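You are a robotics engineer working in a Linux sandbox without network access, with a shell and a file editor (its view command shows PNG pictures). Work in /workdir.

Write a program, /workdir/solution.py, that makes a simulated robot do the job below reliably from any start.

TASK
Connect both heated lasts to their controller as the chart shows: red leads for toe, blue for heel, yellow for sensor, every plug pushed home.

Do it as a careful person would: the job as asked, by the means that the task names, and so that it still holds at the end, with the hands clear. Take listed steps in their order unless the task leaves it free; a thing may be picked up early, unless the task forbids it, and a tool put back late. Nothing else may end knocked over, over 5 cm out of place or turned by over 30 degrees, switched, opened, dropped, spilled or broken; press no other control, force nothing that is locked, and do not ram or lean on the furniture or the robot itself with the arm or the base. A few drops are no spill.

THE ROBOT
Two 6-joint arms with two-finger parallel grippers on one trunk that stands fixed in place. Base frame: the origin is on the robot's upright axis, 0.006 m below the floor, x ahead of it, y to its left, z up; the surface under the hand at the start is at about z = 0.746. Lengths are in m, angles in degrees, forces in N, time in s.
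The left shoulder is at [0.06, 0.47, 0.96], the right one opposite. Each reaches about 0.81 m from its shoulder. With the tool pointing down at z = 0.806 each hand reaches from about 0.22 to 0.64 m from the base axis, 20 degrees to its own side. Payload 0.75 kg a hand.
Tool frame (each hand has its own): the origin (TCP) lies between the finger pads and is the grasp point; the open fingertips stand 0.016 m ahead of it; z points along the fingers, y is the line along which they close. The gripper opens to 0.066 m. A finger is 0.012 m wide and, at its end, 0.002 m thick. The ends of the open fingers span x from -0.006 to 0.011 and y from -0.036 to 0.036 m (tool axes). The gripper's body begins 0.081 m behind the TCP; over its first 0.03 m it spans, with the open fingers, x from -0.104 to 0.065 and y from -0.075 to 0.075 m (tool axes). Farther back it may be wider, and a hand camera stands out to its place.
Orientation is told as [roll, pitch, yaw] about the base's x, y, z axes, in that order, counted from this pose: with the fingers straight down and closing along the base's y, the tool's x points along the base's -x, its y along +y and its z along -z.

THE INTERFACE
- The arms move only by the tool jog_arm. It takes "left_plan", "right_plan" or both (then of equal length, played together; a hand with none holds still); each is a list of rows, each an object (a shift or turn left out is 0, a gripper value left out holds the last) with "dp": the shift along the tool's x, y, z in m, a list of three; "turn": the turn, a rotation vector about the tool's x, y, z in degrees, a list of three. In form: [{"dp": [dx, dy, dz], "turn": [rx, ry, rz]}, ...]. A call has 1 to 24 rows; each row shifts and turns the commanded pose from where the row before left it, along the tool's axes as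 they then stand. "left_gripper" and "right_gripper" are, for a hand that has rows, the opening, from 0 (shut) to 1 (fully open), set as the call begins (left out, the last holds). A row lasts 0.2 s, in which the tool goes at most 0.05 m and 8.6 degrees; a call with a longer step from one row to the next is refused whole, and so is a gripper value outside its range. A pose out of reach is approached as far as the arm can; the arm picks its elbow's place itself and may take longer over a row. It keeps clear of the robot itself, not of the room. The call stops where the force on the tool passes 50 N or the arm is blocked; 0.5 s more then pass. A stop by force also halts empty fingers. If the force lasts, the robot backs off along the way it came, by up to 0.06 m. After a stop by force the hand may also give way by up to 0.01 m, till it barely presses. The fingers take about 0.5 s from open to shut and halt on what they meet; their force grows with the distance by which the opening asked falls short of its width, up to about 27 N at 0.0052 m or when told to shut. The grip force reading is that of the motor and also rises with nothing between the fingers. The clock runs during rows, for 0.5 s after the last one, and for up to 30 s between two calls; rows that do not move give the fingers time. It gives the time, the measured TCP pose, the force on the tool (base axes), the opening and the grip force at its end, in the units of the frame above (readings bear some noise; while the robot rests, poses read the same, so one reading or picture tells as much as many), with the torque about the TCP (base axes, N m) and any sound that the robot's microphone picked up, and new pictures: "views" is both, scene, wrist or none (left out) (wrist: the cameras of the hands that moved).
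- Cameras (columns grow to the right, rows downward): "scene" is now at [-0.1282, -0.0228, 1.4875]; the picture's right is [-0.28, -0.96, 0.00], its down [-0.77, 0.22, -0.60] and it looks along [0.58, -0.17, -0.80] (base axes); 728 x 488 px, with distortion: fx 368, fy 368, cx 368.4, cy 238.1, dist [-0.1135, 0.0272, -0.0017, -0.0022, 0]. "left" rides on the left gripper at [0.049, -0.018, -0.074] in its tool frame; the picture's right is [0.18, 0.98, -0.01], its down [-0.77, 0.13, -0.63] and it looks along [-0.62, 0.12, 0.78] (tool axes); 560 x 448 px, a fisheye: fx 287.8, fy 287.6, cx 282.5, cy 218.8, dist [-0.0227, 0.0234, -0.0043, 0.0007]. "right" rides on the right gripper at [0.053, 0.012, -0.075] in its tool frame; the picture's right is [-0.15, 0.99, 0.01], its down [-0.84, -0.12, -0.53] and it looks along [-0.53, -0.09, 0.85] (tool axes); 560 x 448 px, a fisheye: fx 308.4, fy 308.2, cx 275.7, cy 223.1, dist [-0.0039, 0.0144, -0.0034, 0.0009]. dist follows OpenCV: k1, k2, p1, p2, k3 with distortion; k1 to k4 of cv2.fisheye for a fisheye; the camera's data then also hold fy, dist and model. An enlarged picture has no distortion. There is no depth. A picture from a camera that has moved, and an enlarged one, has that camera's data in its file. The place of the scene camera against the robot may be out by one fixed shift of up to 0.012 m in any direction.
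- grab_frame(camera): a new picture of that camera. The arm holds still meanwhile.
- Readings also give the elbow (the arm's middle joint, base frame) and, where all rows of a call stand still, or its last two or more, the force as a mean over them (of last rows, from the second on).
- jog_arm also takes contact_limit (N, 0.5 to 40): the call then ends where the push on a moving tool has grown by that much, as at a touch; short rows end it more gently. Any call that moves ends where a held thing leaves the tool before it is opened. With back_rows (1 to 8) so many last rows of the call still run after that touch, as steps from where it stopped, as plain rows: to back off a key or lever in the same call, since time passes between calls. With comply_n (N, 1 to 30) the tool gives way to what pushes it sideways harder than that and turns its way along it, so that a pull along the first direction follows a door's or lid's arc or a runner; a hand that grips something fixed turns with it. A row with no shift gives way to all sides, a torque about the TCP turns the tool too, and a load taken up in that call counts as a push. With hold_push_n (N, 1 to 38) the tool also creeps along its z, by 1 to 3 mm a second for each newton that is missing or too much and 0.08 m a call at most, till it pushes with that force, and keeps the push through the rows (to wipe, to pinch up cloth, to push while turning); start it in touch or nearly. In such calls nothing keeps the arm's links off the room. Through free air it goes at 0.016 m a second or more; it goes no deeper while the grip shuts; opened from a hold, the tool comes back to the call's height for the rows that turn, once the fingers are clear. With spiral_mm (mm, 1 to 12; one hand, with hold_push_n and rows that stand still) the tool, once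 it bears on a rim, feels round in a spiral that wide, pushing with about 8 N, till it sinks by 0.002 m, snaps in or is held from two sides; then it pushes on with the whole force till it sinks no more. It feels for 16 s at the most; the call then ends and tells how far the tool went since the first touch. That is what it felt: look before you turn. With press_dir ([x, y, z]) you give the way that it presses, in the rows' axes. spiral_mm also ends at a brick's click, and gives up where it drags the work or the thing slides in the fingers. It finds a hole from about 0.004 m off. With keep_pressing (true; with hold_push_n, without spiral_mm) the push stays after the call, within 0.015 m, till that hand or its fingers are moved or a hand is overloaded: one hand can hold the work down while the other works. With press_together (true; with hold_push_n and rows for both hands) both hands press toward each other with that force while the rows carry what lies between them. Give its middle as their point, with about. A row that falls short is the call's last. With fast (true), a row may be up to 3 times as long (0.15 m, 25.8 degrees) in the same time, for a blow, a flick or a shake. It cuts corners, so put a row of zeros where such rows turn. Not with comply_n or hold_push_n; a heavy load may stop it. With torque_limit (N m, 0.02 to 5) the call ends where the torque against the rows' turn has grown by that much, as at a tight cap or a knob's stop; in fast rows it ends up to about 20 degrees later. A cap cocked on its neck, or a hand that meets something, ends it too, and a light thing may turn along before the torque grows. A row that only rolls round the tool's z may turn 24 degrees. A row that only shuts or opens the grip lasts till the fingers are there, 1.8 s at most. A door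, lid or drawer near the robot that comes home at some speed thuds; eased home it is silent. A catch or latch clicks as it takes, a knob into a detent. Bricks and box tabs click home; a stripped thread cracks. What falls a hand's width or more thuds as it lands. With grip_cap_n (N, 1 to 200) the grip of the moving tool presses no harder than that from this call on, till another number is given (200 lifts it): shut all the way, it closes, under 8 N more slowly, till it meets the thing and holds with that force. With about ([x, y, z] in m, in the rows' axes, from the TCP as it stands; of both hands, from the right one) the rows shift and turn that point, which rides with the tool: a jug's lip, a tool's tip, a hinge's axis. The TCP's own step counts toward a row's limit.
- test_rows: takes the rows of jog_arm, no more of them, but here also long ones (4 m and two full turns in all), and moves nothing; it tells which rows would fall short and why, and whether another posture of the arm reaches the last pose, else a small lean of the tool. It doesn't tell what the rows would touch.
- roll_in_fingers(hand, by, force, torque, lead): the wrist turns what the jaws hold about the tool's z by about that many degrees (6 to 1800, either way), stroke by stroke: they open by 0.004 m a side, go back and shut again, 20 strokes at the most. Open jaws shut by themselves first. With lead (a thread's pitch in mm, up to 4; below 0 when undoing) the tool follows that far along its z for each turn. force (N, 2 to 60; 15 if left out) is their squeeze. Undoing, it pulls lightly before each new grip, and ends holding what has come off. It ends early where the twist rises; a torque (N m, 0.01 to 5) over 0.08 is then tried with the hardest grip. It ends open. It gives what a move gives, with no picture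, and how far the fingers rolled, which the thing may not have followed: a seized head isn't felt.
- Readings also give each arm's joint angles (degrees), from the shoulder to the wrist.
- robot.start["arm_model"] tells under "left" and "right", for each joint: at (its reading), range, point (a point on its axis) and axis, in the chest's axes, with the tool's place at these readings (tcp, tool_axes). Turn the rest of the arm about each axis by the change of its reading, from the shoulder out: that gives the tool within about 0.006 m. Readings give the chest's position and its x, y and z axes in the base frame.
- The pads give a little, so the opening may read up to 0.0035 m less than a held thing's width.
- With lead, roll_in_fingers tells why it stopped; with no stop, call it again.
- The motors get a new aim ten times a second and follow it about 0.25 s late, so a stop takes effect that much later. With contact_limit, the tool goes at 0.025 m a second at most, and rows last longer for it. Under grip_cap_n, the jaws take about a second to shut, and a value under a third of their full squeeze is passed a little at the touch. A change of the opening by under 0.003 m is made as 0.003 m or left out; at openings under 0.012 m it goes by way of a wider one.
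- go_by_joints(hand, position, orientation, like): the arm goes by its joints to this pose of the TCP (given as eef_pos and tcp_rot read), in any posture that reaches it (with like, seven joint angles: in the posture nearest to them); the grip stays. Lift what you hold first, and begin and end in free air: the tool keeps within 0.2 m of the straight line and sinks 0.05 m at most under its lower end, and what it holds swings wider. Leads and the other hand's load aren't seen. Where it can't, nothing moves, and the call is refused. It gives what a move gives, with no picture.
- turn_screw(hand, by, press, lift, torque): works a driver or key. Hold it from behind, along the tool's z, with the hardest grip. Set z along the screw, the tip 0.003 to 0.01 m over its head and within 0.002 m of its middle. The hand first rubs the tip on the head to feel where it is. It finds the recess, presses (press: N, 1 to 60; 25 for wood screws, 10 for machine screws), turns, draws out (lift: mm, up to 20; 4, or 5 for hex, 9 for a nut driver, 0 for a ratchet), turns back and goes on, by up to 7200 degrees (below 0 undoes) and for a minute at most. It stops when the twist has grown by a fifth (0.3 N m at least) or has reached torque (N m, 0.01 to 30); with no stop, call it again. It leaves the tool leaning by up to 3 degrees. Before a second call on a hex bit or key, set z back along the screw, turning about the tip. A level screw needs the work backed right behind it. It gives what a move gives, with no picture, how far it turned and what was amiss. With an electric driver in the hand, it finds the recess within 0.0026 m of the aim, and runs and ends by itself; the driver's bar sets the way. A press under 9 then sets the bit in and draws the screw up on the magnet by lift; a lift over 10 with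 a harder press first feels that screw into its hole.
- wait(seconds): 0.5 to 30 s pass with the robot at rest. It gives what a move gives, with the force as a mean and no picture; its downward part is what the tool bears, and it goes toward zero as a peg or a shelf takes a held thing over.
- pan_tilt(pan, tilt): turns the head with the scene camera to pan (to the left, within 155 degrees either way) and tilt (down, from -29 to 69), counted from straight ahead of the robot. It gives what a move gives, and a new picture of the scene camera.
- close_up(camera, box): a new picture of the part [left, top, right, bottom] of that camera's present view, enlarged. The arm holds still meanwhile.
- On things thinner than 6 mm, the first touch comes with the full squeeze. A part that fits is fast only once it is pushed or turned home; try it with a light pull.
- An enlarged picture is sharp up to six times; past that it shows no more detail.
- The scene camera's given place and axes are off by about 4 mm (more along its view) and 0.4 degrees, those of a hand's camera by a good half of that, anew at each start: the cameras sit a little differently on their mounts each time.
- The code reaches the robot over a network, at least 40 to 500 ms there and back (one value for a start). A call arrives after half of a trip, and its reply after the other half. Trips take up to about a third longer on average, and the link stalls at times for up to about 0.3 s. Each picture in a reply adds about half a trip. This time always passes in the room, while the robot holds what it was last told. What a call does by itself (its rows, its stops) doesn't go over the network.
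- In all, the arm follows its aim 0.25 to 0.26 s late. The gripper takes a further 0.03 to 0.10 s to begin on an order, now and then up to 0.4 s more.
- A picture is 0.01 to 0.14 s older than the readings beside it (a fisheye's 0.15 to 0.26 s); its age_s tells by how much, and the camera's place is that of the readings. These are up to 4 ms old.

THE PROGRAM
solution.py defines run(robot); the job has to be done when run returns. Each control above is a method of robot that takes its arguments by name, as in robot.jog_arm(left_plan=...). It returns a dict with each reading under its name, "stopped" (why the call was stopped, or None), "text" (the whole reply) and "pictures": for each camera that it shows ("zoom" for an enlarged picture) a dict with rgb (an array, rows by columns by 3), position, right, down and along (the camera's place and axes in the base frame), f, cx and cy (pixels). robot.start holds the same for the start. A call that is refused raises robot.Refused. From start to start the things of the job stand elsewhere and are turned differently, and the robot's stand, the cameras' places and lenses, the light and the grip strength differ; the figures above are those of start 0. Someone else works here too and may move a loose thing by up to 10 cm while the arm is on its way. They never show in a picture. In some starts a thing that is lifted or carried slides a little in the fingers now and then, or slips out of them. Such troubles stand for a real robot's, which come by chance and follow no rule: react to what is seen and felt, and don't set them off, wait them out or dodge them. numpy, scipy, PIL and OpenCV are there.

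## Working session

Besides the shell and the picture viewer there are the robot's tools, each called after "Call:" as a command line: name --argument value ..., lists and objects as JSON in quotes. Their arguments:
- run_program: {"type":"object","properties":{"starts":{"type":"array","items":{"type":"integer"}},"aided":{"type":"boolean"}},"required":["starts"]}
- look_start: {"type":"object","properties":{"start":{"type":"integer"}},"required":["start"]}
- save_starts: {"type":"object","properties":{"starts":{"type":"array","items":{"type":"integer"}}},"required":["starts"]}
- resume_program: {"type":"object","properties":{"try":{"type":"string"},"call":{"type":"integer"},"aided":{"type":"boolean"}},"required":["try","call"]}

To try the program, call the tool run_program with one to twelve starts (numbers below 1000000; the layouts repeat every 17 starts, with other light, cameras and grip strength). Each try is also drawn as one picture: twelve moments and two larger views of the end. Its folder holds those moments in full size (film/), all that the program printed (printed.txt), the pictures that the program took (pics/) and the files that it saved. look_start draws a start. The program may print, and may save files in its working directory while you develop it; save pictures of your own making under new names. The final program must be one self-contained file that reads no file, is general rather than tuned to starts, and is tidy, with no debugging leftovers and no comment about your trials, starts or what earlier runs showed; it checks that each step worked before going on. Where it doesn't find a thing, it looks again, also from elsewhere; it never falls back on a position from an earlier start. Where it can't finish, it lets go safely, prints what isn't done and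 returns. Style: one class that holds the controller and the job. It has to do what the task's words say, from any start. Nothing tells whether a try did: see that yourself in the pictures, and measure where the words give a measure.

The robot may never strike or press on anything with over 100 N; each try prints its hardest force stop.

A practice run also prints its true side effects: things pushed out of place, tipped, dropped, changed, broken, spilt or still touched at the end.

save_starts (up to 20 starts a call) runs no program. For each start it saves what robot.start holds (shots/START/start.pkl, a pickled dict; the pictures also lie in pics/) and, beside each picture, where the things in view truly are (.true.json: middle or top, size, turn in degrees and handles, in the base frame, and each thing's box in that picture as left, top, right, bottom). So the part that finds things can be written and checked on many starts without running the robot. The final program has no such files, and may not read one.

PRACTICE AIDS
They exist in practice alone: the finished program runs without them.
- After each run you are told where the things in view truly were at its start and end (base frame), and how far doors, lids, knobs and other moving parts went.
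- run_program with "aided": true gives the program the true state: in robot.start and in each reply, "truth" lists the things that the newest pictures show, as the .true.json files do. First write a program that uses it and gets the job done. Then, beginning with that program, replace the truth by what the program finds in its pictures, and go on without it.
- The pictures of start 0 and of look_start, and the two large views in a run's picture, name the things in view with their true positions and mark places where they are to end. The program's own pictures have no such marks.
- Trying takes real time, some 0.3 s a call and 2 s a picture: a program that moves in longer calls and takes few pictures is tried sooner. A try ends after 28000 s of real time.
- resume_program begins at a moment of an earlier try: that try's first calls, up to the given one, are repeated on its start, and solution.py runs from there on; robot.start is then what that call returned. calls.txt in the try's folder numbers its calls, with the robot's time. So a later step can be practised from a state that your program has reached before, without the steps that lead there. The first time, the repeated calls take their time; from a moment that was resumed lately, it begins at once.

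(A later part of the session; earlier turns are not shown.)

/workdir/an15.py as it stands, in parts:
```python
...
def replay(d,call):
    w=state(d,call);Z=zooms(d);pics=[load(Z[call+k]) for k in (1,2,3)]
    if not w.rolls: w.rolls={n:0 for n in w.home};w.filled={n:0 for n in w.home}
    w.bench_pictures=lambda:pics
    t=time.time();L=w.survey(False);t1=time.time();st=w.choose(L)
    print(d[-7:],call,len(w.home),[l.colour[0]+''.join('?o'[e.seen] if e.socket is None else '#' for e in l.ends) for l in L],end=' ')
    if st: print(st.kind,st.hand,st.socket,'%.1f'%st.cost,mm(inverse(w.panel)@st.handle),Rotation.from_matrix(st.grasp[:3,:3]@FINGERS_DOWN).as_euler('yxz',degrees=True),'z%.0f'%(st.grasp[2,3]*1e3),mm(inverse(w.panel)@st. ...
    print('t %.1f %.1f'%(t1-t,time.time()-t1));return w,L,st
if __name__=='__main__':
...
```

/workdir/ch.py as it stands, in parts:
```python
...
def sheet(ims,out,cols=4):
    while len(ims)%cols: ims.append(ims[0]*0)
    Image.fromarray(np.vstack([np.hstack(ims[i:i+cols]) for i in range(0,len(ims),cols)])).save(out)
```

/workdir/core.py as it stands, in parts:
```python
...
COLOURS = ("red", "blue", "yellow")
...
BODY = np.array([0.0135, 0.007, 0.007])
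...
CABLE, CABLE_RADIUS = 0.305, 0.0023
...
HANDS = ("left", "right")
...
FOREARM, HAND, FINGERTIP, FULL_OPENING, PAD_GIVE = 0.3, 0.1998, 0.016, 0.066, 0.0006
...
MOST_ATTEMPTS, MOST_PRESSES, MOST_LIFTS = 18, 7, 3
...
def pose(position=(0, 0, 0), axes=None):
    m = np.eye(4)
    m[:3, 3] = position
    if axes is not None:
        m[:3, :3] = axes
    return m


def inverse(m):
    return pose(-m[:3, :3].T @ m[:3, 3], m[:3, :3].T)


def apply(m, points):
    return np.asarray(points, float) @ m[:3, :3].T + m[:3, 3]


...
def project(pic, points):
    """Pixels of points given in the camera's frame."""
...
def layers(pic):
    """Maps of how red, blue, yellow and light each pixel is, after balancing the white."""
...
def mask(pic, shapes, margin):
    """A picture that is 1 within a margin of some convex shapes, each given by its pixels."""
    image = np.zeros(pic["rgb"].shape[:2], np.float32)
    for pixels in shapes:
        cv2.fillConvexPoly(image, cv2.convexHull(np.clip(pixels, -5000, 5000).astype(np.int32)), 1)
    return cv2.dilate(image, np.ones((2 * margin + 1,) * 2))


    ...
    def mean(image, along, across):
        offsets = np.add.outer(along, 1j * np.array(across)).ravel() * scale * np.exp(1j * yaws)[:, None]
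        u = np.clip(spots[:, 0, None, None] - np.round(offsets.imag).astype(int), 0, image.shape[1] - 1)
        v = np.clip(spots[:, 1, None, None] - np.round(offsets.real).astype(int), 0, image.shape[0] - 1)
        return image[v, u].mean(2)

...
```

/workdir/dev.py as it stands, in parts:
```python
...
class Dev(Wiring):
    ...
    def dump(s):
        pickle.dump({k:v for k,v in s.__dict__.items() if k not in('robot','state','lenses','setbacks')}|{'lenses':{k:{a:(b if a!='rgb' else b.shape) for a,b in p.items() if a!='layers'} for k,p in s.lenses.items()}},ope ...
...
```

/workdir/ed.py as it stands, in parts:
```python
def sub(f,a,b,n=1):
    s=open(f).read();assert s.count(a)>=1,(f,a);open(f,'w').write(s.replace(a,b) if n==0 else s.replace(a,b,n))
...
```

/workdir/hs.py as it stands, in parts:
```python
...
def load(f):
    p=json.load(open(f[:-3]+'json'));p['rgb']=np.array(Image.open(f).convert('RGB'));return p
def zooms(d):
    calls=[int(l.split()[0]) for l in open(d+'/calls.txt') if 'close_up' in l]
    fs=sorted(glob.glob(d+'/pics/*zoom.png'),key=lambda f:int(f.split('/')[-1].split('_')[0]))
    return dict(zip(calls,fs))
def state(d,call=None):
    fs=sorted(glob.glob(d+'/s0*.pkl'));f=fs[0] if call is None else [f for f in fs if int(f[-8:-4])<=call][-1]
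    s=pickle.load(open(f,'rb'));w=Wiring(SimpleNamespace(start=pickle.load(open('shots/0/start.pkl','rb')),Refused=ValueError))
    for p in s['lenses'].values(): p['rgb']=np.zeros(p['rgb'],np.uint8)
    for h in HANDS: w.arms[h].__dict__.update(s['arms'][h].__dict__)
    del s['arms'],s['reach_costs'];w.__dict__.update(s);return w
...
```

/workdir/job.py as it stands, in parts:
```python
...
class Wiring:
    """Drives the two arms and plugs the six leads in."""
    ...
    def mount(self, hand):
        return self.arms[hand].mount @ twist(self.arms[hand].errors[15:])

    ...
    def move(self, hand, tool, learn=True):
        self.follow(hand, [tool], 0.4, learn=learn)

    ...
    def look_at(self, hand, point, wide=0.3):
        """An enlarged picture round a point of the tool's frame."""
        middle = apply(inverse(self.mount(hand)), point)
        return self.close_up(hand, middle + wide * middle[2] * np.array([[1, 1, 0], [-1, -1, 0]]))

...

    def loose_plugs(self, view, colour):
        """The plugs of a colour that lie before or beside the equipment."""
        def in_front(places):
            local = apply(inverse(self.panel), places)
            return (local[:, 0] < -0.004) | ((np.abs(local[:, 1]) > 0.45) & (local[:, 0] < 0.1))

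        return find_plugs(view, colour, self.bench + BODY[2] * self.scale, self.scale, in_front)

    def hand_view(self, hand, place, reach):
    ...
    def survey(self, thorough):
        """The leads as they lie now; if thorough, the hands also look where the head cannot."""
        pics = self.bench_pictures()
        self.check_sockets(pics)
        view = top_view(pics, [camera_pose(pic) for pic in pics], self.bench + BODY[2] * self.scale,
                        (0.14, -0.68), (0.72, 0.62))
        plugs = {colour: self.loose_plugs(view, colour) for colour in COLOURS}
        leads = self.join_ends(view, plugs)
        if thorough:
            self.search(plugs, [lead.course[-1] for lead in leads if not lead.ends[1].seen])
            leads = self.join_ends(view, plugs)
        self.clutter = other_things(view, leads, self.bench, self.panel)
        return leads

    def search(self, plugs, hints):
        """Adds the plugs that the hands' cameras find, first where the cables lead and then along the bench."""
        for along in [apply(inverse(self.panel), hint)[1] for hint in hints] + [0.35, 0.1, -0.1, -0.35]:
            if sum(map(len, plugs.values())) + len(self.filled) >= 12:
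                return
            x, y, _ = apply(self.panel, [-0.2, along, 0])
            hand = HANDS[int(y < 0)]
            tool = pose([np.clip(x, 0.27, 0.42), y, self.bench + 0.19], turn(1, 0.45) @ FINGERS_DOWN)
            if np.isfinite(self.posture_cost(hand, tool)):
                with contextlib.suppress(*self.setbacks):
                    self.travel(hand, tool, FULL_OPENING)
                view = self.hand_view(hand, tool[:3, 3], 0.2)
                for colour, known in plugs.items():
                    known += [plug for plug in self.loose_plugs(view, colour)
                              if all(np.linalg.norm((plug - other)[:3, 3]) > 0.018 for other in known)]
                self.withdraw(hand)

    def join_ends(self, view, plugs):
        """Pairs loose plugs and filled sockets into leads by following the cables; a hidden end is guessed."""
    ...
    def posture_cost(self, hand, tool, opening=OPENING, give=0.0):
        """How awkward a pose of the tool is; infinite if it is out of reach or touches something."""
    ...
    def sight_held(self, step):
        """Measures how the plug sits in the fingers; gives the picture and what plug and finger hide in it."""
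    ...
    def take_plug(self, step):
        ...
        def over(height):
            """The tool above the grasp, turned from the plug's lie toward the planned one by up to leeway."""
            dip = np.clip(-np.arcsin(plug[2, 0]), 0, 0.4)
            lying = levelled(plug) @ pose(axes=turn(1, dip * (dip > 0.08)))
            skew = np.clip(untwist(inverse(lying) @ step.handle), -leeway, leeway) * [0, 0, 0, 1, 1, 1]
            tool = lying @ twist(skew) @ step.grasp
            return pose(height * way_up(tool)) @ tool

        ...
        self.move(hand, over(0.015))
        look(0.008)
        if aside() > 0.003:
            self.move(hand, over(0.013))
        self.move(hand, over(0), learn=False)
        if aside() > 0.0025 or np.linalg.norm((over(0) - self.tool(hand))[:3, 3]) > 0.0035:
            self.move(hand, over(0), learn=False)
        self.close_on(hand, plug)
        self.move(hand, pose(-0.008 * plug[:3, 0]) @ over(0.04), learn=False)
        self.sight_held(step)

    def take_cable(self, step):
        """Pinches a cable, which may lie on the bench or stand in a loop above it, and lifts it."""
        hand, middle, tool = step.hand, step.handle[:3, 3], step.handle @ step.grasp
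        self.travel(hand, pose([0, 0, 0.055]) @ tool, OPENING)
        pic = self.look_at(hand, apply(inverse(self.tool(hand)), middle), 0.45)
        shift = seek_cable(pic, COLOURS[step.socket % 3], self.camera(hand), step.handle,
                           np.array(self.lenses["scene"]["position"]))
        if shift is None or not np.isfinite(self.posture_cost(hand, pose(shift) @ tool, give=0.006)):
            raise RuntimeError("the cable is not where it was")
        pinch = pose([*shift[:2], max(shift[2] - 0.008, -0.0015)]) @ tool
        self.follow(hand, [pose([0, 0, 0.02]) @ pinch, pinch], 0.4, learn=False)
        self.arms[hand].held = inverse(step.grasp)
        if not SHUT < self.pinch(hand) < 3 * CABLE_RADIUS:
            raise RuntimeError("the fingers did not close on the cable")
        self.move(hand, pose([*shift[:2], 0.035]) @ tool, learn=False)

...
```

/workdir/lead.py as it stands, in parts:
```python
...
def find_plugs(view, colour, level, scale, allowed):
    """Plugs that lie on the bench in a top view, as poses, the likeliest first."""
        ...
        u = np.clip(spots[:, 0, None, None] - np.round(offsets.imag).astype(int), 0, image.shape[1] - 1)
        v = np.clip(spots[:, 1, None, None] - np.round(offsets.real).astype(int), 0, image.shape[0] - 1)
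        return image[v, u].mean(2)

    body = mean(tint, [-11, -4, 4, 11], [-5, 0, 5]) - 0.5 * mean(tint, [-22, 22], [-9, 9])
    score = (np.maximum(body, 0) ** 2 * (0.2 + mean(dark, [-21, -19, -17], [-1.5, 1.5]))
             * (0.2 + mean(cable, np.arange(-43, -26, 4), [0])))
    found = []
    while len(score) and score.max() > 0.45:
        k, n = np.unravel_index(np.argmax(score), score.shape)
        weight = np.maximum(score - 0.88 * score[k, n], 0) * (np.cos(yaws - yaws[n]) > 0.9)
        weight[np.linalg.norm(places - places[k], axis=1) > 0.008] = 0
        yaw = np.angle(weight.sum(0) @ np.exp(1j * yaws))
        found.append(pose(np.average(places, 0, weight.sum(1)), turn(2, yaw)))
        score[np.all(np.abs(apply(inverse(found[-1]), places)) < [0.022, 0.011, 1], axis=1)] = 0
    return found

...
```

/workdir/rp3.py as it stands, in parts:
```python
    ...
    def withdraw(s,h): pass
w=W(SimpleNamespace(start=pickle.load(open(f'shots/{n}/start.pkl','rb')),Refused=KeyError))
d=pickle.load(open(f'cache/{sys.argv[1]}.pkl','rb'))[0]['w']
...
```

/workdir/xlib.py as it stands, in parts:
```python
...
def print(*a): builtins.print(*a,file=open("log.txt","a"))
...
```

View /tmp/m.png

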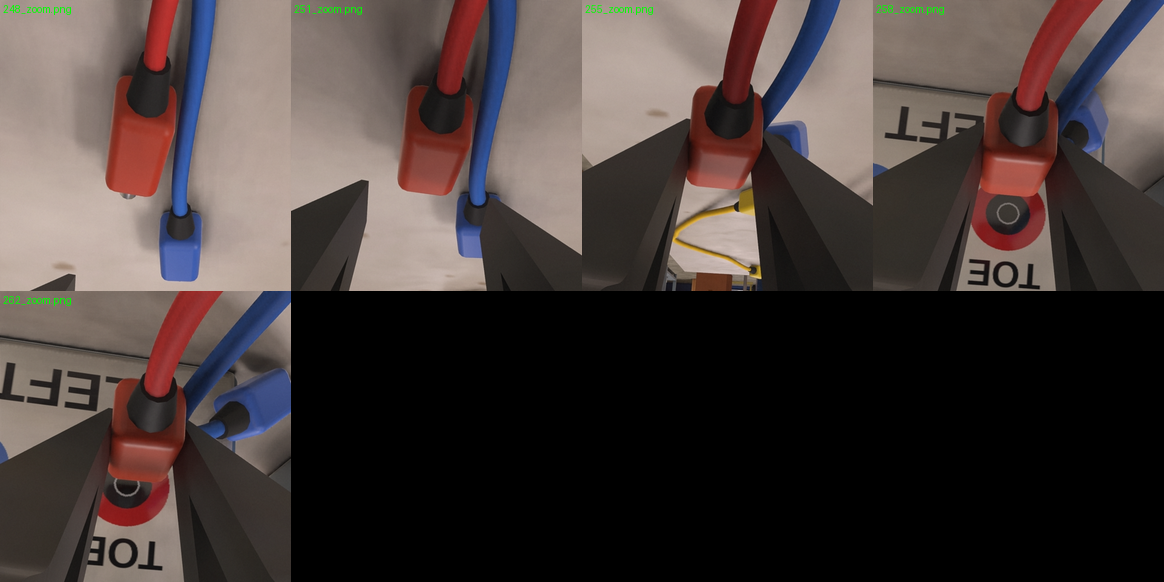

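```bash
cd /workdir && sed -n 180,206p solution.py; sed -n 777,812p solution.py; sed -n 958,974p solution.py; sed -n 1021,1037p solution.py; cat hs.py; ls runs | cut -c1-3 | uniq -c | tr '\n' ' '; for d in runs/0{41,43,46,47,49,60,61,69}_*; do ls $d/pics | wc -l; done | tr '\n' ' '; nproc
```

```text
def layers(pic):
    """Maps of how red, blue, yellow and light each pixel is, after balancing the white."""
    if "layers" not in pic:
        rgb = cv2.GaussianBlur(pic["rgb"].astype(np.float32), (0, 0), 0.8) + 1
        some = rgb[::5, ::5].reshape(-1, 3)
        level = some.min(1)
        white = np.median(some[level >= 0.7 * np.percentile(level, 95)], 0)
        r, g, b = cv2.split(rgb / white)
        top = np.maximum(np.maximum(r, g), b)
        norm = top + 0.08
        pic["layers"] = {"red": (r - 2 * g + np.minimum(b, g)) / norm,
                         "blue": (b - r) / norm,
                         "yellow": (np.minimum(r, g) - b) / norm,
                         "light": top}
    return pic["layers"]


def mask(pic, shapes, margin):
    """A picture that is 1 within a margin of some convex shapes, each given by its pixels."""
    image = np.zeros(pic["rgb"].shape[:2], np.float32)
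    for pixels in shapes:
        cv2.fillConvexPoly(image, cv2.convexHull(np.clip(pixels, -5000, 5000).astype(np.int32)), 1)
    return cv2.dilate(image, np.ones((2 * margin + 1,) * 2))




def near_finger(pic, mount, opening):
    """The corners, in a hand camera's picture, of the finger that hides one side of a held plug."""
    side = np.sign(mount[1, 3])
    corners = [[x, side * (opening / 2 + y + out), z] for x, y, z in FINGER_EDGE for out in (0, 0.02)]
    return project(pic, apply(inverse(mount), corners))


def grip_pose(lean, roll, above, scale):
    """The tool's pose in a lying plug's frame.

    The fingers lean toward the pin, the hand is rolled about the plug, and the lowest corner
    of the open fingertips is that far above the plug's underside.
    """
    axes = turn(0, roll) @ turn(1, -lean) @ FINGERS_DOWN
    drop = np.abs(axes[2, :2]) @ [0.006, OPENING / 2 + 0.002]
    return pose([0.002, 0, above + drop - BODY[2] * scale] - axes[:, 2] * FINGERTIP, axes)


def way_up(tool):
    """The most nearly upright direction that runs between the fingers."""
    return unit([0, 0, 1] - tool[2, 1] * tool[:3, 1])


def way_out(tool):
    """The direction, back and up, in which the open fingers leave a plug."""
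    return unit(0.8 * way_up(tool) - tool[:3, 2])


def squared(plug):
    """A plug's pose (tool frame) once flat pads have closed on it, and the angle by which it is rolled from that."""
    axis, across = unit(plug[:3, 0] * [1, 0, 1]), np.array([0, np.sign(plug[1, 1]), 0])
    up = np.cross(axis, across)
    return pose(plug[:3, 3] * [1, 0, 1], np.c_[axis, across, up]), np.arctan2(plug[:3, 1] @ up, plug[:3, 1] @ across)

    def move(self, hand, tool, learn=True):
        self.follow(hand, [tool], 0.4, learn=learn)

    def grip(self, hand, opening):
        self.send(hand, [self.arms[hand].command] * 3, opening)

    def relax(self, hand):
        """Takes the push off the joints."""
        self.send(hand, np.linspace(self.arms[hand].command, self.aim(hand, self.read_joints(hand), 0), 5)[1:])

    def pinch(self, hand):
        """Shuts the fingers, easing off first if the hand bears on something, and gives their opening."""
        if np.linalg.norm(self.state[f"{hand}_force"]) > 18:
            self.relax(hand)
        self.grip(hand, 0)
        return self.state[f"{hand}_opening"]

    def picture(self, camera):
        return self.robot.grab_frame(camera=camera)["pictures"][camera]

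    def close_up(self, camera, points):
        """An enlarged picture that holds these points of the camera's frame."""
        pixels = project(self.lenses[camera], points)
        size = np.array(self.lenses[camera]["rgb"].shape[1::-1])
        low = np.clip(pixels.min(0), 0, size - 60)
        high = np.clip(pixels.max(0), low + 60, size)
        return self.robot.close_up(camera=camera, box=[int(x) for x in (*low, *high)])["pictures"]["zoom"]

    def look_at(self, hand, point, wide=0.3):
        """An enlarged picture round a point of the tool's frame."""
        middle = apply(inverse(self.mount(hand)), point)
        return self.close_up(hand, middle + wide * middle[2] * np.array([[1, 1, 0], [-1, -1, 0]]))

    def turn_head(self, pan, tilt):
from core import *
import pickle,json,glob,sys,re
from PIL import Image
def load(f):
    p=json.load(open(f[:-3]+'json'));p['rgb']=np.array(Image.open(f).convert('RGB'));return p
def zooms(d):
    calls=[int(l.split()[0]) for l in open(d+'/calls.txt') if 'close_up' in l]
    fs=sorted(glob.glob(d+'/pics/*zoom.png'),key=lambda f:int(f.split('/')[-1].split('_')[0]))
    return dict(zip(calls,fs))
def state(d,call=None):
    fs=sorted(glob.glob(d+'/s0*.pkl'));f=fs[0] if call is None else [f for f in fs if int(f[-8:-4])<=call][-1]
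    s=pickle.load(open(f,'rb'));w=Wiring(SimpleNamespace(start=pickle.load(open('shots/0/start.pkl','rb')),Refused=ValueError))
    for p in s['lenses'].values(): p['rgb']=np.zeros(p['rgb'],np.uint8)
    for h in HANDS: w.arms[h].__dict__.update(s['arms'][h].__dict__)
    del s['arms'],s['reach_costs'];w.__dict__.update(s);return w
def helds(d):
    Z=zooms(d);w=state(d)
    for l in open(d+'/log.txt'):
        t=l.split()
        if 'STEP' in l: h,c,so=t[2],t[3],int(t[4]);g=[float(x) for x in re.search(r'grasp \[(.*?)\]',l).group(1).split()];sh='SHIFT' in l;n=0
        if len(t)>1 and t[1]=='held' and not sh:
            G=grip_pose(np.radians(-g[0]),0,0.0015+0.0002*abs(g[1]),OPENING,w.scale)
            yield SimpleNamespace(w=w,h=h,c=c,so=so,held=inverse(G),f=Z[int(t[0])],call=int(t[0]),n=n,op=float(t[-2]));n+=1
      1 002      12 003       1 004       1 005       3 006       1 007       1 008       1 009       1 010       1 011       1 012       1 013       3 014       1 015       6 016       1 017       1 018       1 019       6 020       9 021      12 022      12 023       1 024       1 025       1 026      12 027       1 028       1 029       1 030       1 031       1 032       1 033      12 034       1 035       1 036       1 037       1 038       1 039       1 040      12 041       1 042      12 043       1 044       1 045      12 046      12 047       1 048      12 049       2 051       1 052       1 053       1 054       1 055       1 056       1 057       1 058      12 059      12 060      12 061       1 063       1 064       1 065       1 066       1 067       1 068      12 069 262 288 248 290 392 270 268 364 256 240 286 272 274 320 292 312 350 274 296 280 260 300 322 304 260 284 296 280 286 248 248 246 288 256 272 268 324 248 258 256 340 264 328 256 284 248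 272 318 288 284 282 256 264 336 684 364 260 38 248 248 320 248 260 278 236 284 248 260 272 288 272 276 278 444 272 294 278 332 248 252 286 244 280 268 272 260 268 264 290 276 296 280 300 268 320 248 2
```

```bash
cd /workdir && cat > an60.py <<'E'
from hs import *
from multiprocessing import Pool
def warp(src,dst,img):
    k=dst['f']/src['f'];M=np.float32([[k,0,dst['cx']-k*src['cx']],[0,k,dst['cy']-k*src['cy']]])
    return cv2.warpAffine(img,M,dst['rgb'].shape[1::-1])
def one(d):
    out=[];groups=[];cur=[]
    for c,f in zooms(d).items():
        if json.load(open(f[:-3]+'json'))['position'][2]>1.3:
            if cur: groups.append(cur)
            cur=[]
        else: cur.append((c,f))
    for g in groups:
        if len(g)<4 or g[0][0]<36: continue
        a,b=load(g[2][1]),load(g[3][1]);h,w=a['rgb'].shape[:2]
        own=max(COLOURS,key=lambda c:(layers(a)[c][h//2-40:h//2+40,w//2-40:w//2+40]>.3).mean())
        for c in COLOURS:
            if c==own: continue
            A=layers(a)[c];B=warp(b,a,layers(b)[c].astype(np.float32))
            v,u=np.mgrid[:h,:w];near=np.hypot(u-w/2,v-h/2)<0.22*a['f']
            t=[(cv2.distanceTransform((m>.3).astype(np.uint8),cv2.DIST_L2,5)*near).max()/a['f']*95 for m in (A,np.minimum(A,B))]
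            out.append((d,g[2][0],g[2][1],g[3][1],own,c,*t))
    return out
if __name__=='__main__':
    D=sorted(sum((glob.glob('runs/%s_*'%p) for p in '034 041 043 046 047 049 059 060 061 069'.split()),[]))
    R=sum(Pool(2).map(one,D),[]);pickle.dump(R,open('/tmp/an60.pkl','wb'))
    t=np.array([r[-2:] for r in R]);print(len(R)//2)
    e=[0,.1,.5,.8,1,1.2,1.4,1.6,1.8,2,2.5,3,9];print(e);print(np.histogram(t[:,0],e)[0]);print(np.histogram(t[:,1],e)[0])
E
time python an60.py
```

```text
1432
[0, 0.1, 0.5, 0.8, 1, 1.2, 1.4, 1.6, 1.8, 2, 2.5, 3, 9]
[1649  186  170  122  105  135  105   72   55   92   73  100]
[2848    5    1    0    0    1    1    0    0    4    2    2]
real	0m45.126s
user	1m6.454s
sys	0m6.241s
```

```bash
cd /workdir && cat > an61.py <<'E'
from ch import *
R=sorted(pickle.load(open('/tmp/an60.pkl','rb')),key=lambda r:-r[-1])[:12];ims=[]
for r in R:
    print(r[0],r[1],r[4:6],'%.1f %.1f'%r[6:])
    for f in r[2:4]:
        im=cv2.resize(load(f)['rgb'],(190,190),interpolation=cv2.INTER_AREA);cv2.putText(im,r[0][-3:]+' %d'%r[1],(2,15),0,.5,(0,255,0),1);ims.append(im)
sheet(ims,'/tmp/m.png',8)
E
python an61.py
```

```text
runs/069_start392 190 ('red', 'yellow') 3.6 3.5
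runs/047_start324 247 ('yellow', 'red') 4.2 3.0
runs/049_start346 973 ('red', 'blue') 2.8 2.8
runs/041_start277 446 ('red', 'blue') 4.5 2.6
runs/034_start253 148 ('yellow', 'blue') 3.0 2.5
runs/041_start282 290 ('blue', 'red') 2.4 2.4
runs/069_start392 217 ('red', 'blue') 2.4 2.3
runs/049_start346 167 ('red', 'yellow') 2.9 2.2
runs/041_start286 340 ('yellow', 'red') 2.7 1.4
runs/061_start377 358 ('yellow', 'red') 4.4 1.3
runs/049_start346 1126 ('red', 'blue') 4.7 0.7
runs/047_start328 553 ('yellow', 'blue') 1.7 0.4
```

View /tmp/m.png

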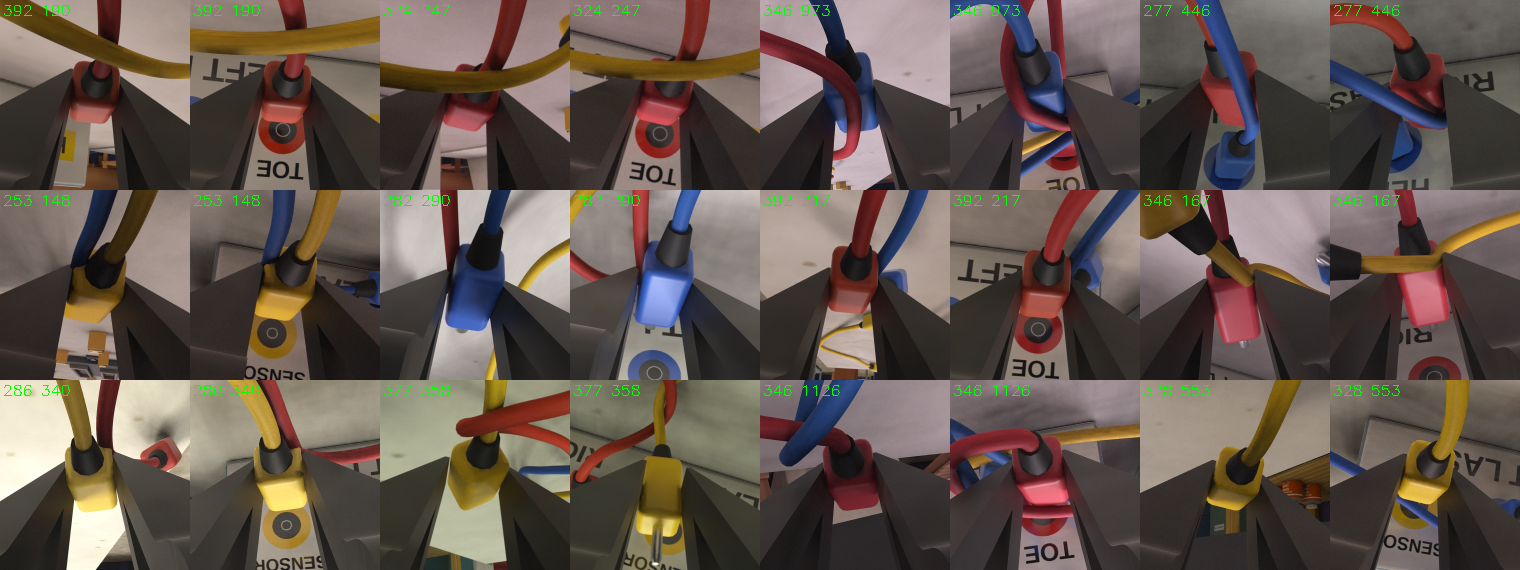

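Call:
save_starts --starts '[346,392,393]'

```text
shots/346: start.pkl, pics/000_scene.true.json, pics/000_right.true.json, pics/000_left.true.json
shots/392: start.pkl, pics/000_scene.true.json, pics/000_right.true.json, pics/000_left.true.json
shots/393: start.pkl, pics/000_scene.true.json, pics/000_right.true.json, pics/000_left.true.json
```

```bash
cd /workdir && cat ed.py b.sh; grep -n "def near_finger" *.py | head -3; grep -n "def find_plugs\|def take_plug\|def survey" vis.py lead.py arm.py job.py; cat dev.py
```

```text
def sub(f,a,b,n=1):
    s=open(f).read();assert s.count(a)>=1,(f,a);open(f,'w').write(s.replace(a,b) if n==0 else s.replace(a,b,n))
def between(f,a,b,new):
    s=open(f).read();i=s.index(a);j=s.index(b,i) if b else len(s);open(f,'w').write(s[:i]+new+s[j:])
#!/bin/sh
cd /workdir
cat vis.py lead.py arm.py job.py > core.py
if [ "$1" = final ]; then cp core.py solution.py; else cat core.py dev.py $1 > solution.py; fi
python -c "import ast;ast.parse(open('solution.py').read())"
arm.py:68:def near_finger(pic, mount, opening):
core.py:779:def near_finger(pic, mount, opening):
solution.py:779:def near_finger(pic, mount, opening):
lead.py:33:def find_plugs(view, colour, level, scale, allowed):
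job.py:294:    def survey(self, thorough):
job.py:688:    def take_plug(self, step):


# ---- dev hooks
import pickle,sys,time,traceback
from PIL import Image
np.set_printoptions(precision=1,suppress=True,linewidth=220)
CALLS=[0];NN=[0];T0=time.time()
def log(*a):
    with open('log.txt','a') as f: print('%4d'%CALLS[0],*a,file=f)
def save(im,tag=''):
    NN[0]+=1;Image.fromarray(im).save('d%04d_%s.jpg'%(CALLS[0],tag),quality=88)
def draw_plug(p,plug,sc,colour,im=None):
    im=p['rgb'].copy() if im is None else im
    for pts,pix in plug_outlines(p,plug,sc):
        m,_=spread(pts,pix,50)
        for x in project(p,apply(plug,m)):
            if abs(x).max()<3000: cv2.circle(im,tuple(np.round(x).astype(int).tolist()),1,(0,255,0),-1)
    x=np.clip(project(p,apply(plug,[(BODY[0]+PIN[colour])*sc,0,0])),-3000,3000)
    cv2.drawMarker(im,tuple(np.round(x).astype(int).tolist()),(255,255,255),cv2.MARKER_CROSS,9)
    return im
def draw_rings(p,C,row,sc,im=None):
    im=p['rgb'].copy() if im is None else im
    for u in row:
        for r in (RING_OUTER,RING_INNER,0.0002):
            for x in project(p,apply(inverse(C),circle(30)*r*sc+[0,u,0])):
                if abs(x).max()<3000: cv2.circle(im,tuple(np.round(x).astype(int).tolist()),1,(255,0,255),-1)
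    return im
def draw_view(V,leads,clutter=()):
    L=V['layers']
    im=np.clip(L['light'],0,1)[...,None]*[70,70,70]+np.clip(L['red'],0,1)[...,None]*[350,0,0]+np.clip(L['blue'],0,1)[...,None]*[0,100,350]+np.clip(L['yellow'],0,1)[...,None]*[250,250,0]
    im=np.ascontiguousarray(np.clip(im,0,255).astype(np.uint8));Ci=inverse(camera_pose(V))
    px=lambda x:tuple(np.round(project(V,apply(Ci,x))).astype(int).tolist())
    for l in leads:
        for x in l.course[::2]: cv2.circle(im,px(x),1,(255,255,255) if l.ends[1].seen else (255,0,255),-1)
        for e in l.ends: cv2.arrowedLine(im,px(e.plug[:3,3]),px(apply(e.plug,[.03,0,0])),(0,255,0),1,tipLength=.3)
    for x in clutter[:len(clutter)//2]: cv2.circle(im,px(x[:3]),0,(0,255,255),-1)
    return im
class Spy:
    def __init__(s,r): s.r=r;s.start=r.start;s.Refused=r.Refused;s.pic=None
    def __getattr__(s,n):
        def f(**k):
            o=getattr(s.r,n)(**k);CALLS[0]+=1
            if o.get('pictures'): s.pic=list(o['pictures'].values())[0]
            x=[l for l in o['text'].split('\n') if not l.startswith(('left','right','chest','head p','clock','truth','stops so'))]
            if n in('jog_arm','go_by_joints','wait') and (x or o['stopped']): log('   !!',n,o['stopped'],x)
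            return o
        return f
LAST={}
def spyfn(name):
    f=globals()[name]
    def g(*a,**k):
        r=f(*a,**k);LAST.setdefault(name,[]).append(r);del LAST[name][:-8];return r
    globals()[name]=g
for n in ('fit_plug','fit_rings','top_view'): spyfn(n)
def mm(T): d=untwist(T);return '%s %s'%(d[:3]*1e3,np.degrees(d[3:]))
def shares(): return [round(float(r[1]),2) for r in LAST.pop('fit_plug',[])]
RESUME=None;STEPS=[99]
class Done(BaseException): pass
class Dev(Wiring):
    def __init__(s,r):
        if not RESUME: return super().__init__(r)
        super().__init__(SimpleNamespace(start=pickle.load(open('/workdir/shots/0/start.pkl','rb')),Refused=r.Refused));s.robot,s.state=r,r.start
    def prepare(s):
        if not RESUME: return super().prepare()
        d=pickle.load(open('/workdir/runs/%s/s%04d.pkl'%RESUME,'rb'));CALLS[0]=RESUME[1]
        for p in d['lenses'].values(): p['rgb']=np.zeros(p['rgb'],np.uint8)
        for h in HANDS: s.arms[h].__dict__.update(d['arms'][h].__dict__)
        del d['arms'],d['reach_costs'];s.__dict__.update(d)
        if not s.rolls: s.rolls={n:0 for n in s.home};s.filled={n:0 for n in s.home}
    def calibrate(s,h):
        super().calibrate(h);e=s.arms[h].errors
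        log('CAL',h,e[:3]*1e3,np.degrees(e[3:9]),np.degrees(e[10:14]),e[15:18]*1e3,np.degrees(e[18:]),[int((r[1]>.4).sum()) for r in LAST.pop('fit_rings')],'panel',mm(s.panel),round(s.scale,3))
    def dump(s):
        pickle.dump({k:v for k,v in s.__dict__.items() if k not in('robot','state','lenses','setbacks')}|{'lenses':{k:{a:(b if a!='rgb' else b.shape) for a,b in p.items() if a!='layers'} for k,p in s.lenses.items()}},open('s%04d.pkl'%CALLS[0],'wb'))
    def survey(s,th):
        s.dump();n=len(LAST.pop('top_view',[]))
        L=super().survey(th);save(draw_view(LAST['top_view'][0],L,s.clutter),'top')
        log('SURVEY',th,'home',sorted(s.home),sorted(set(s.filled)-s.home) or '',[l.colour[0]+''.join('?o'[e.seen] if e.socket is None else '#' for e in l.ends) for l in L],'t=%d'%(time.time()-T0));return L
    def choose(s,L):
        STEPS[0]-=1
        if STEPS[0]<0: raise Done
        st=super().choose(L)
        if st: log('STEP',st.hand,COLOURS[st.socket%3],st.socket,'cost %.1f'%st.cost,'at',mm(inverse(s.panel)@st.handle),'grasp',Rotation.from_matrix(st.grasp[:3,:3]@FINGERS_DOWN).as_euler('yxz',degrees=True),'z%.0f'%(st.grasp[2,3]*1e3),'' if st.kind=='direct' else 'SHIFT-'+st.kind+' '+(mm(inverse(s.panel)@st.place) if hasattr(st,'place') else mm(inverse(s.panel)@st.way[1]@inverse(st.grasp)) if st.kind=='lift' else ''))
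        return st
    def follow(s,h,poses,*a,**k):
        super().follow(h,poses,*a,**k)
        if VERB: log('   mv',(s.tool(h)-poses[-1])[:3,3]*1e3,np.round(s.state[h+'_force']))
    def sight_plug(s,st,plug,*a):
        h=st.hand;c=COLOURS[st.socket%3]
        try: r=super().sight_plug(st,plug,*a)
        except RuntimeError: save(draw_plug(s.robot.pic,inverse(s.camera(h))@plug,s.scale,c),'noplug');log('  noplug',shares());raise
        save(draw_plug(s.robot.pic,inverse(s.camera(h))@r,s.scale,c),'plug');log('  plug',shares(),mm(inverse(plug)@r));return r
    def sight_held(s,st):
        h=st.hand;c=COLOURS[st.socket%3];b=s.arms[h].held
        try: r=super().sight_held(st)
        except RuntimeError: save(draw_plug(s.robot.pic,inverse(s.mount(h))@b,s.scale,c),'noheld');log('  noheld',shares());raise
        if LAST.pop('new',0): save(draw_plug(r[0],inverse(s.mount(h))@s.arms[h].held@pose(axes=turn(0,s.arms[h].cant)),s.scale,c),'held')
        log('  held',shares(),mm(inverse(b)@s.arms[h].held),'c%.0f'%np.degrees(s.arms[h].cant),s.state[h+'_opening'],s.state[h+'_grasp_force']);return r
    def grip(s,h,o):
        super().grip(h,o)
        if o<.005: LAST['new']=1;log('  grip',s.state[h+'_opening'],s.state[h+'_grasp_force'])
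    def sight_socket(s,st,mouth,near):
        r=super().sight_socket(st,mouth,near);h=st.hand;p=s.robot.pic
        save(draw_rings(p,inverse(r)@s.camera(h),[0],s.scale,draw_plug(p,inverse(s.mount(h))@s.arms[h].held,s.scale,COLOURS[st.socket%3])),'ring')
        LAST['off']=lambda:(inverse(r)@s.tool(h)@s.arms[h].held@pose([(BODY[0]+PIN[COLOURS[st.socket%3]])*s.scale,0,0]))[:3,3]
        log('  ring %.2f'%LAST['fit_rings'][-1][1][st.socket],(inverse(mouth)@r)[:3,3]*1e3,'plug',mm(inverse(r)@s.tool(h)@s.arms[h].held));return r
    def push_home(s,st,*a):
        h=st.hand
        if st.kind=='press': LAST['off']=lambda:(inverse(s.socket_pose(st.socket))@s.tool(h)@s.arms[h].held)[:3,3]
        LAST['tr']=[];o=LAST['off']()
        r=super().push_home(st,*a);log('  PUSH',r,o*1e3,' '.join(LAST['tr']),'end',LAST['off']()*1e3);return r
    def push(s,h,f,*a):
        try: super().push(h,f,*a)
        finally:
            LAST['tr'].append('%d:%s'%(round(np.linalg.norm(f)),LAST['off']()*1e3))
            log('   f',round(np.linalg.norm(f)),np.round(s.state[h+'_force']@s.panel[:3,:3]),np.array(s.state[h+'_wrist_torque']@s.panel[:3,:3]),'rot',np.degrees(Rotation.from_matrix(s.tool(h)[:3,:3]@a[1].T).as_rotvec()@s.panel[:3,:3]),'off',LAST['off']()*1e3)
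    def lift_lead(s,st):
        h=st.hand;LAST['tr']=[];LAST['off']=lambda:(inverse(s.socket_pose(st.socket))@s.tool(h)@s.arms[h].held)[:3,3]
        try: super().lift_lead(st)
        finally: log('  PULL',' '.join(LAST['tr']))
    def shed(s,h):
        c=CALLS[0];super().shed(h)
        if CALLS[0]-c>2: log('  !! SHED',CALLS[0]-c)
    def recover(s,*a):
        log('  SETBACK',sys.exc_info()[1]);super().recover(*a)
VERB=True
def run(robot):
    d=Dev(Spy(robot))
    try: d.work()
    except Done: pass
    except Exception: log(traceback.format_exc());print('CRASH')
    finally: log('END',len(d.home),'missing',sorted(set(range(12))-d.home),'steps',len(d.tried),'t=%d'%(time.time()-T0))
_sc=seek_cable
def seek_cable(pic,*a):
    r=_sc(pic,*a);save(pic['rgb'],'cable');log('  cable',None if r is None else r*1e3);return r
```

```bash
cd /workdir && cat > e33.py <<'E'
from ed import *
sub('arm.py','def grip_pose(','''def other_cable(pics, mount, colour):
    """Whether all these pictures from a hand show a thick stretch of another colour at one spot by a fingertip."""
    tips = apply(inverse(mount), [[0, side * BODY[1], FINGERTIP] for side in (-1, 1)])
    size = pics[0]["f"] / tips[:, 2].mean()
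    tint = np.min([[layers(pic)[other] for other in COLOURS if other != colour] for pic in pics], 0).max(0)
    depth = cv2.distanceTransform(np.uint8(tint > 0.3), cv2.DIST_L2, 5) / size
    return np.any(depth * mask(pics[0], project(pics[0], tips)[:, None], int(0.006 * size)) > 0.65 * CABLE_RADIUS)


def grip_pose(''')
sub('job.py','''        self.move(hand, pose(-0.008 * plug[:3, 0]) @ over(0.04), learn=False)
        self.sight_held(step)
''','''        self.move(hand, pose(-0.008 * plug[:3, 0]) @ over(0.04), learn=False)
        self.check_lifted(step)

    def check_lifted(self, step):
        """Measures the lifted plug; a cable seen at a fingertip has to stay behind when the hand moves aside."""
        hand, colour = step.hand, COLOURS[step.socket % 3]
        tool, middle = self.tool(hand), self.arms[hand].held[:3, 3]
        first = self.sight_held(step)[0]
        if self.attempts[step.socket] > MOST_ATTEMPTS / 2 or not other_cable([first], self.mount(hand), colour):
            return
        aside = min((pose(0.025 * (side * tool[:3, 1] + [0, 0, 1])) @ tool for side in (-1, 1)),
                    key=lambda goal: self.posture_cost(hand, goal))
        if np.isfinite(self.posture_cost(hand, aside)):
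            self.move(hand, aside, learn=False)
            if other_cable([first, self.look_at(hand, middle)], self.mount(hand), colour):
                self.move(hand, tool, learn=False)
                raise RuntimeError("another cable is caught in the fingers")
''')
sub('lead.py','def find_plugs(view, colour, level, scale, allowed):','def find_plugs(view, colour, level, scale, allowed, least):')
sub('lead.py','score.max() > 0.45:','score.max() > least:')
sub('job.py','''    def loose_plugs(self, view, colour):
        """The plugs of a colour that lie before or beside the equipment."""''','''    def loose_plugs(self, view, colour, known=(), least=0.45):
        """The plugs of a colour that lie before or beside the equipment, but for those already known."""''')
sub('job.py','''        return find_plugs(view, colour, self.bench + BODY[2] * self.scale, self.scale, in_front)
''','''        plugs = find_plugs(view, colour, self.bench + BODY[2] * self.scale, self.scale, in_front, least)
        return [plug for plug in plugs if all(np.linalg.norm((plug - other)[:3, 3]) > 0.018 for other in known)]
''')
sub('job.py','''                    known += [plug for plug in self.loose_plugs(view, colour)
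                              if all(np.linalg.norm((plug - other)[:3, 3]) > 0.018 for other in known)]
''','''                    known += self.loose_plugs(view, colour, known)
''')
sub('job.py','''        leads = self.join_ends(view, plugs)
        if thorough:
''','''        leads = self.join_ends(view, plugs)
        for colour, known in plugs.items():
            if sum(lead.colour == colour for lead in leads) < 2:
                known += self.loose_plugs(view, colour, known, least=0.2)
                leads = self.join_ends(view, plugs)
        if thorough:
''')
sub('job.py','''        """The leads as they lie now; if thorough, the hands also look where the head cannot."""''','''        """The leads as they lie now; if thorough, the hands also look where the head cannot.

        Where a whole lead seems to be missing, half-hidden plugs count too.
        """''')
E
python e33.py && ./b.sh && cat > an62.py <<'E'
from ch import *
from an60 import warp
from multiprocessing import Pool
R=pickle.load(open('/tmp/an60.pkl','rb'));G={}
for r in R: G[r[:5]]=max(G.get(r[:5],0),r[-1])
def one(d):
    n=d[-3:]
    if glob.glob(d+'/s0*.pkl'): w=state(d)
    elif os.path.exists(f'shots/{n}/start.pkl'): w=Wiring(SimpleNamespace(start=pickle.load(open(f'shots/{n}/start.pkl','rb')),Refused=KeyError))
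    else: return []
    out=[]
    for k,t in G.items():
        if k[0]!=d: continue
        a=load(k[2]);own={(324,247):'red',(346,973):'blue'}.get((int(n),k[1]),k[4])
        h=min(HANDS,key=lambda h:np.linalg.norm(project(a,apply(inverse(w.mount(h)),[0,0,.01]))-np.array(a['rgb'].shape[1::-1])/2))
        s=other_cable([a],w.mount(h),own);s2=False
        if s:
            b=load(k[3]);b={'layers':{c:warp(b,a,layers(b)[c].astype(np.float32)) for c in COLOURS}};s2=other_cable([a,b],w.mount(h),own)
        out.append((k,t,s,s2))
    return out
import os
O=sum(Pool(2).map(one,sorted({k[0] for k in G})),[]);print(len(O),sum(o[2] for o in O))
for k,t,s,s2 in O:
    if t>1 or s2: print(k[0],k[1],round(t,1),s,s2)
ims=[]
for k,t,s,s2 in O:
    if s and t<1:
        im=cv2.resize(load(k[2])['rgb'],(126,126),interpolation=cv2.INTER_AREA);cv2.putText(im,k[0][-3:]+' %d'%k[1],(2,12),0,.4,(0,255,0),1);ims.append(im)
sheet(ims[:84],'/tmp/m.png',12)
E
python an62.py
```

```text
928 11
runs/034_start253 148 2.5 False False
runs/041_start277 446 2.6 True False
runs/041_start282 290 2.4 False False
runs/041_start286 340 1.4 False False
runs/047_start324 247 3.0 True True
runs/049_start346 167 2.2 True True
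runs/049_start346 973 2.8 True True
runs/061_start377 358 1.3 False False
runs/069_start392 190 3.5 False False
runs/069_start392 217 2.3 False False
```

View /tmp/m.png

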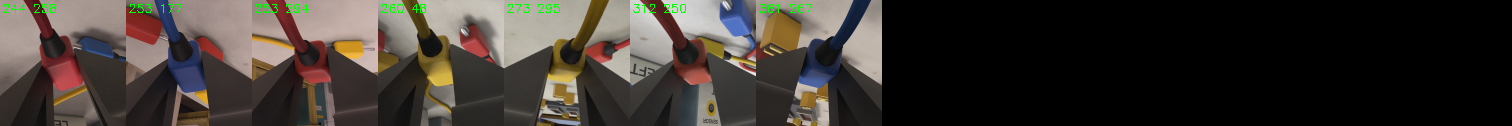

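```bash
cd /workdir && cat > an63.py <<'E'
from ch import *
from an60 import warp
from multiprocessing import Pool
import os
R=pickle.load(open('/tmp/an60.pkl','rb'));G={}
for r in R: G[r[:5]]=max(G.get(r[:5],0),r[-1])
Z=(6,8,10,12,15)
def oc(pics,mount,colour):
    tips = apply(inverse(mount), [[0, side * BODY[1], FINGERTIP] for side in (-1, 1)])
    size = pics[0]["f"] / tips[:, 2].mean()
    tint = np.min([[layers(pic)[other] for other in COLOURS if other != colour] for pic in pics], 0).max(0)
    depth = cv2.distanceTransform(np.uint8(tint > 0.3), cv2.DIST_L2, 5) / size
    return np.array([(depth * mask(pics[0], project(pics[0], tips)[:, None], int(z*.001 * size))).max()*1e3 for z in Z])
def one(d):
    n=d[-3:]
    if glob.glob(d+'/s0*.pkl'): w=state(d)
    elif os.path.exists(f'shots/{n}/start.pkl'): w=Wiring(SimpleNamespace(start=pickle.load(open(f'shots/{n}/start.pkl','rb')),Refused=KeyError))
    else: return []
    out=[]
    for k,t in G.items():
        if k[0]!=d: continue
        a=load(k[2]);own={(324,247):'red',(346,973):'blue'}.get((int(n),k[1]),k[4])
        h=min(HANDS,key=lambda h:np.linalg.norm(project(a,apply(inverse(w.mount(h)),[0,0,.01]))-np.array(a['rgb'].shape[1::-1])/2))
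        s=oc([a],w.mount(h),own);s2=0*s
        if s.max()>1:
            b=load(k[3]);b={'layers':{c:warp(b,a,layers(b)[c].astype(np.float32)) for c in COLOURS}};s2=oc([a,b],w.mount(h),own)
        out.append((k,t,s,s2))
    return out
O=sum(Pool(2).map(one,sorted({k[0] for k in G})),[]);np.set_printoptions(precision=1)
for th in(1.2,1.5,1.8): print(len(O),th,sum(o[2]>th for o in O),sum(o[3]>th for o in O))
for k,t,s,s2 in O:
    if t>1 or s2.max()>1: print(k[0],k[1],round(t,1),s,s2)
E
python an63.py
```

```text
928 1.2 [ 19  67 140 216 314] [3 4 5 7 9]
928 1.5 [ 11  50  99 153 231] [3 3 5 6 7]
928 1.8 [ 11  27  68 112 170] [2 3 4 5 6]
runs/034_start253 148 2.5 [0.  0.  1.2 2.4 2.5] [0.  0.  1.1 2.2 2.5]
runs/041_start277 446 2.6 [2.8 3.  3.1 3.1 3.3] [0.  0.9 1.9 1.9 1.9]
runs/041_start282 290 2.4 [0.2 0.2 0.6 1.7 1.7] [0.  0.  0.4 0.8 1.7]
runs/041_start286 340 1.4 [0.  0.2 1.  1.4 2. ] [0.  0.2 1.  1.2 1.5]
runs/047_start324 247 3.0 [3.6 3.7 3.7 3.7 3.8] [2.7 2.7 2.9 3.  3. ]
runs/049_start346 167 2.2 [2.8 2.8 2.9 3.  3.1] [2.3 2.3 2.3 2.3 2.3]
runs/049_start346 973 2.8 [2.7 3.  3.1 3.2 3.2] [1.7 2.1 2.1 2.1 2.7]
runs/061_start377 358 1.3 [0.  0.  0.9 1.2 1.7] [0. 0. 0. 0. 1.]
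runs/069_start392 190 3.5 [0.  0.  1.4 3.1 3.6] [0.  0.  0.  0.  1.3]
runs/069_start392 217 2.3 [1.1 2.1 2.1 2.1 2.4] [0.  1.2 1.6 1.6 2.4]
```

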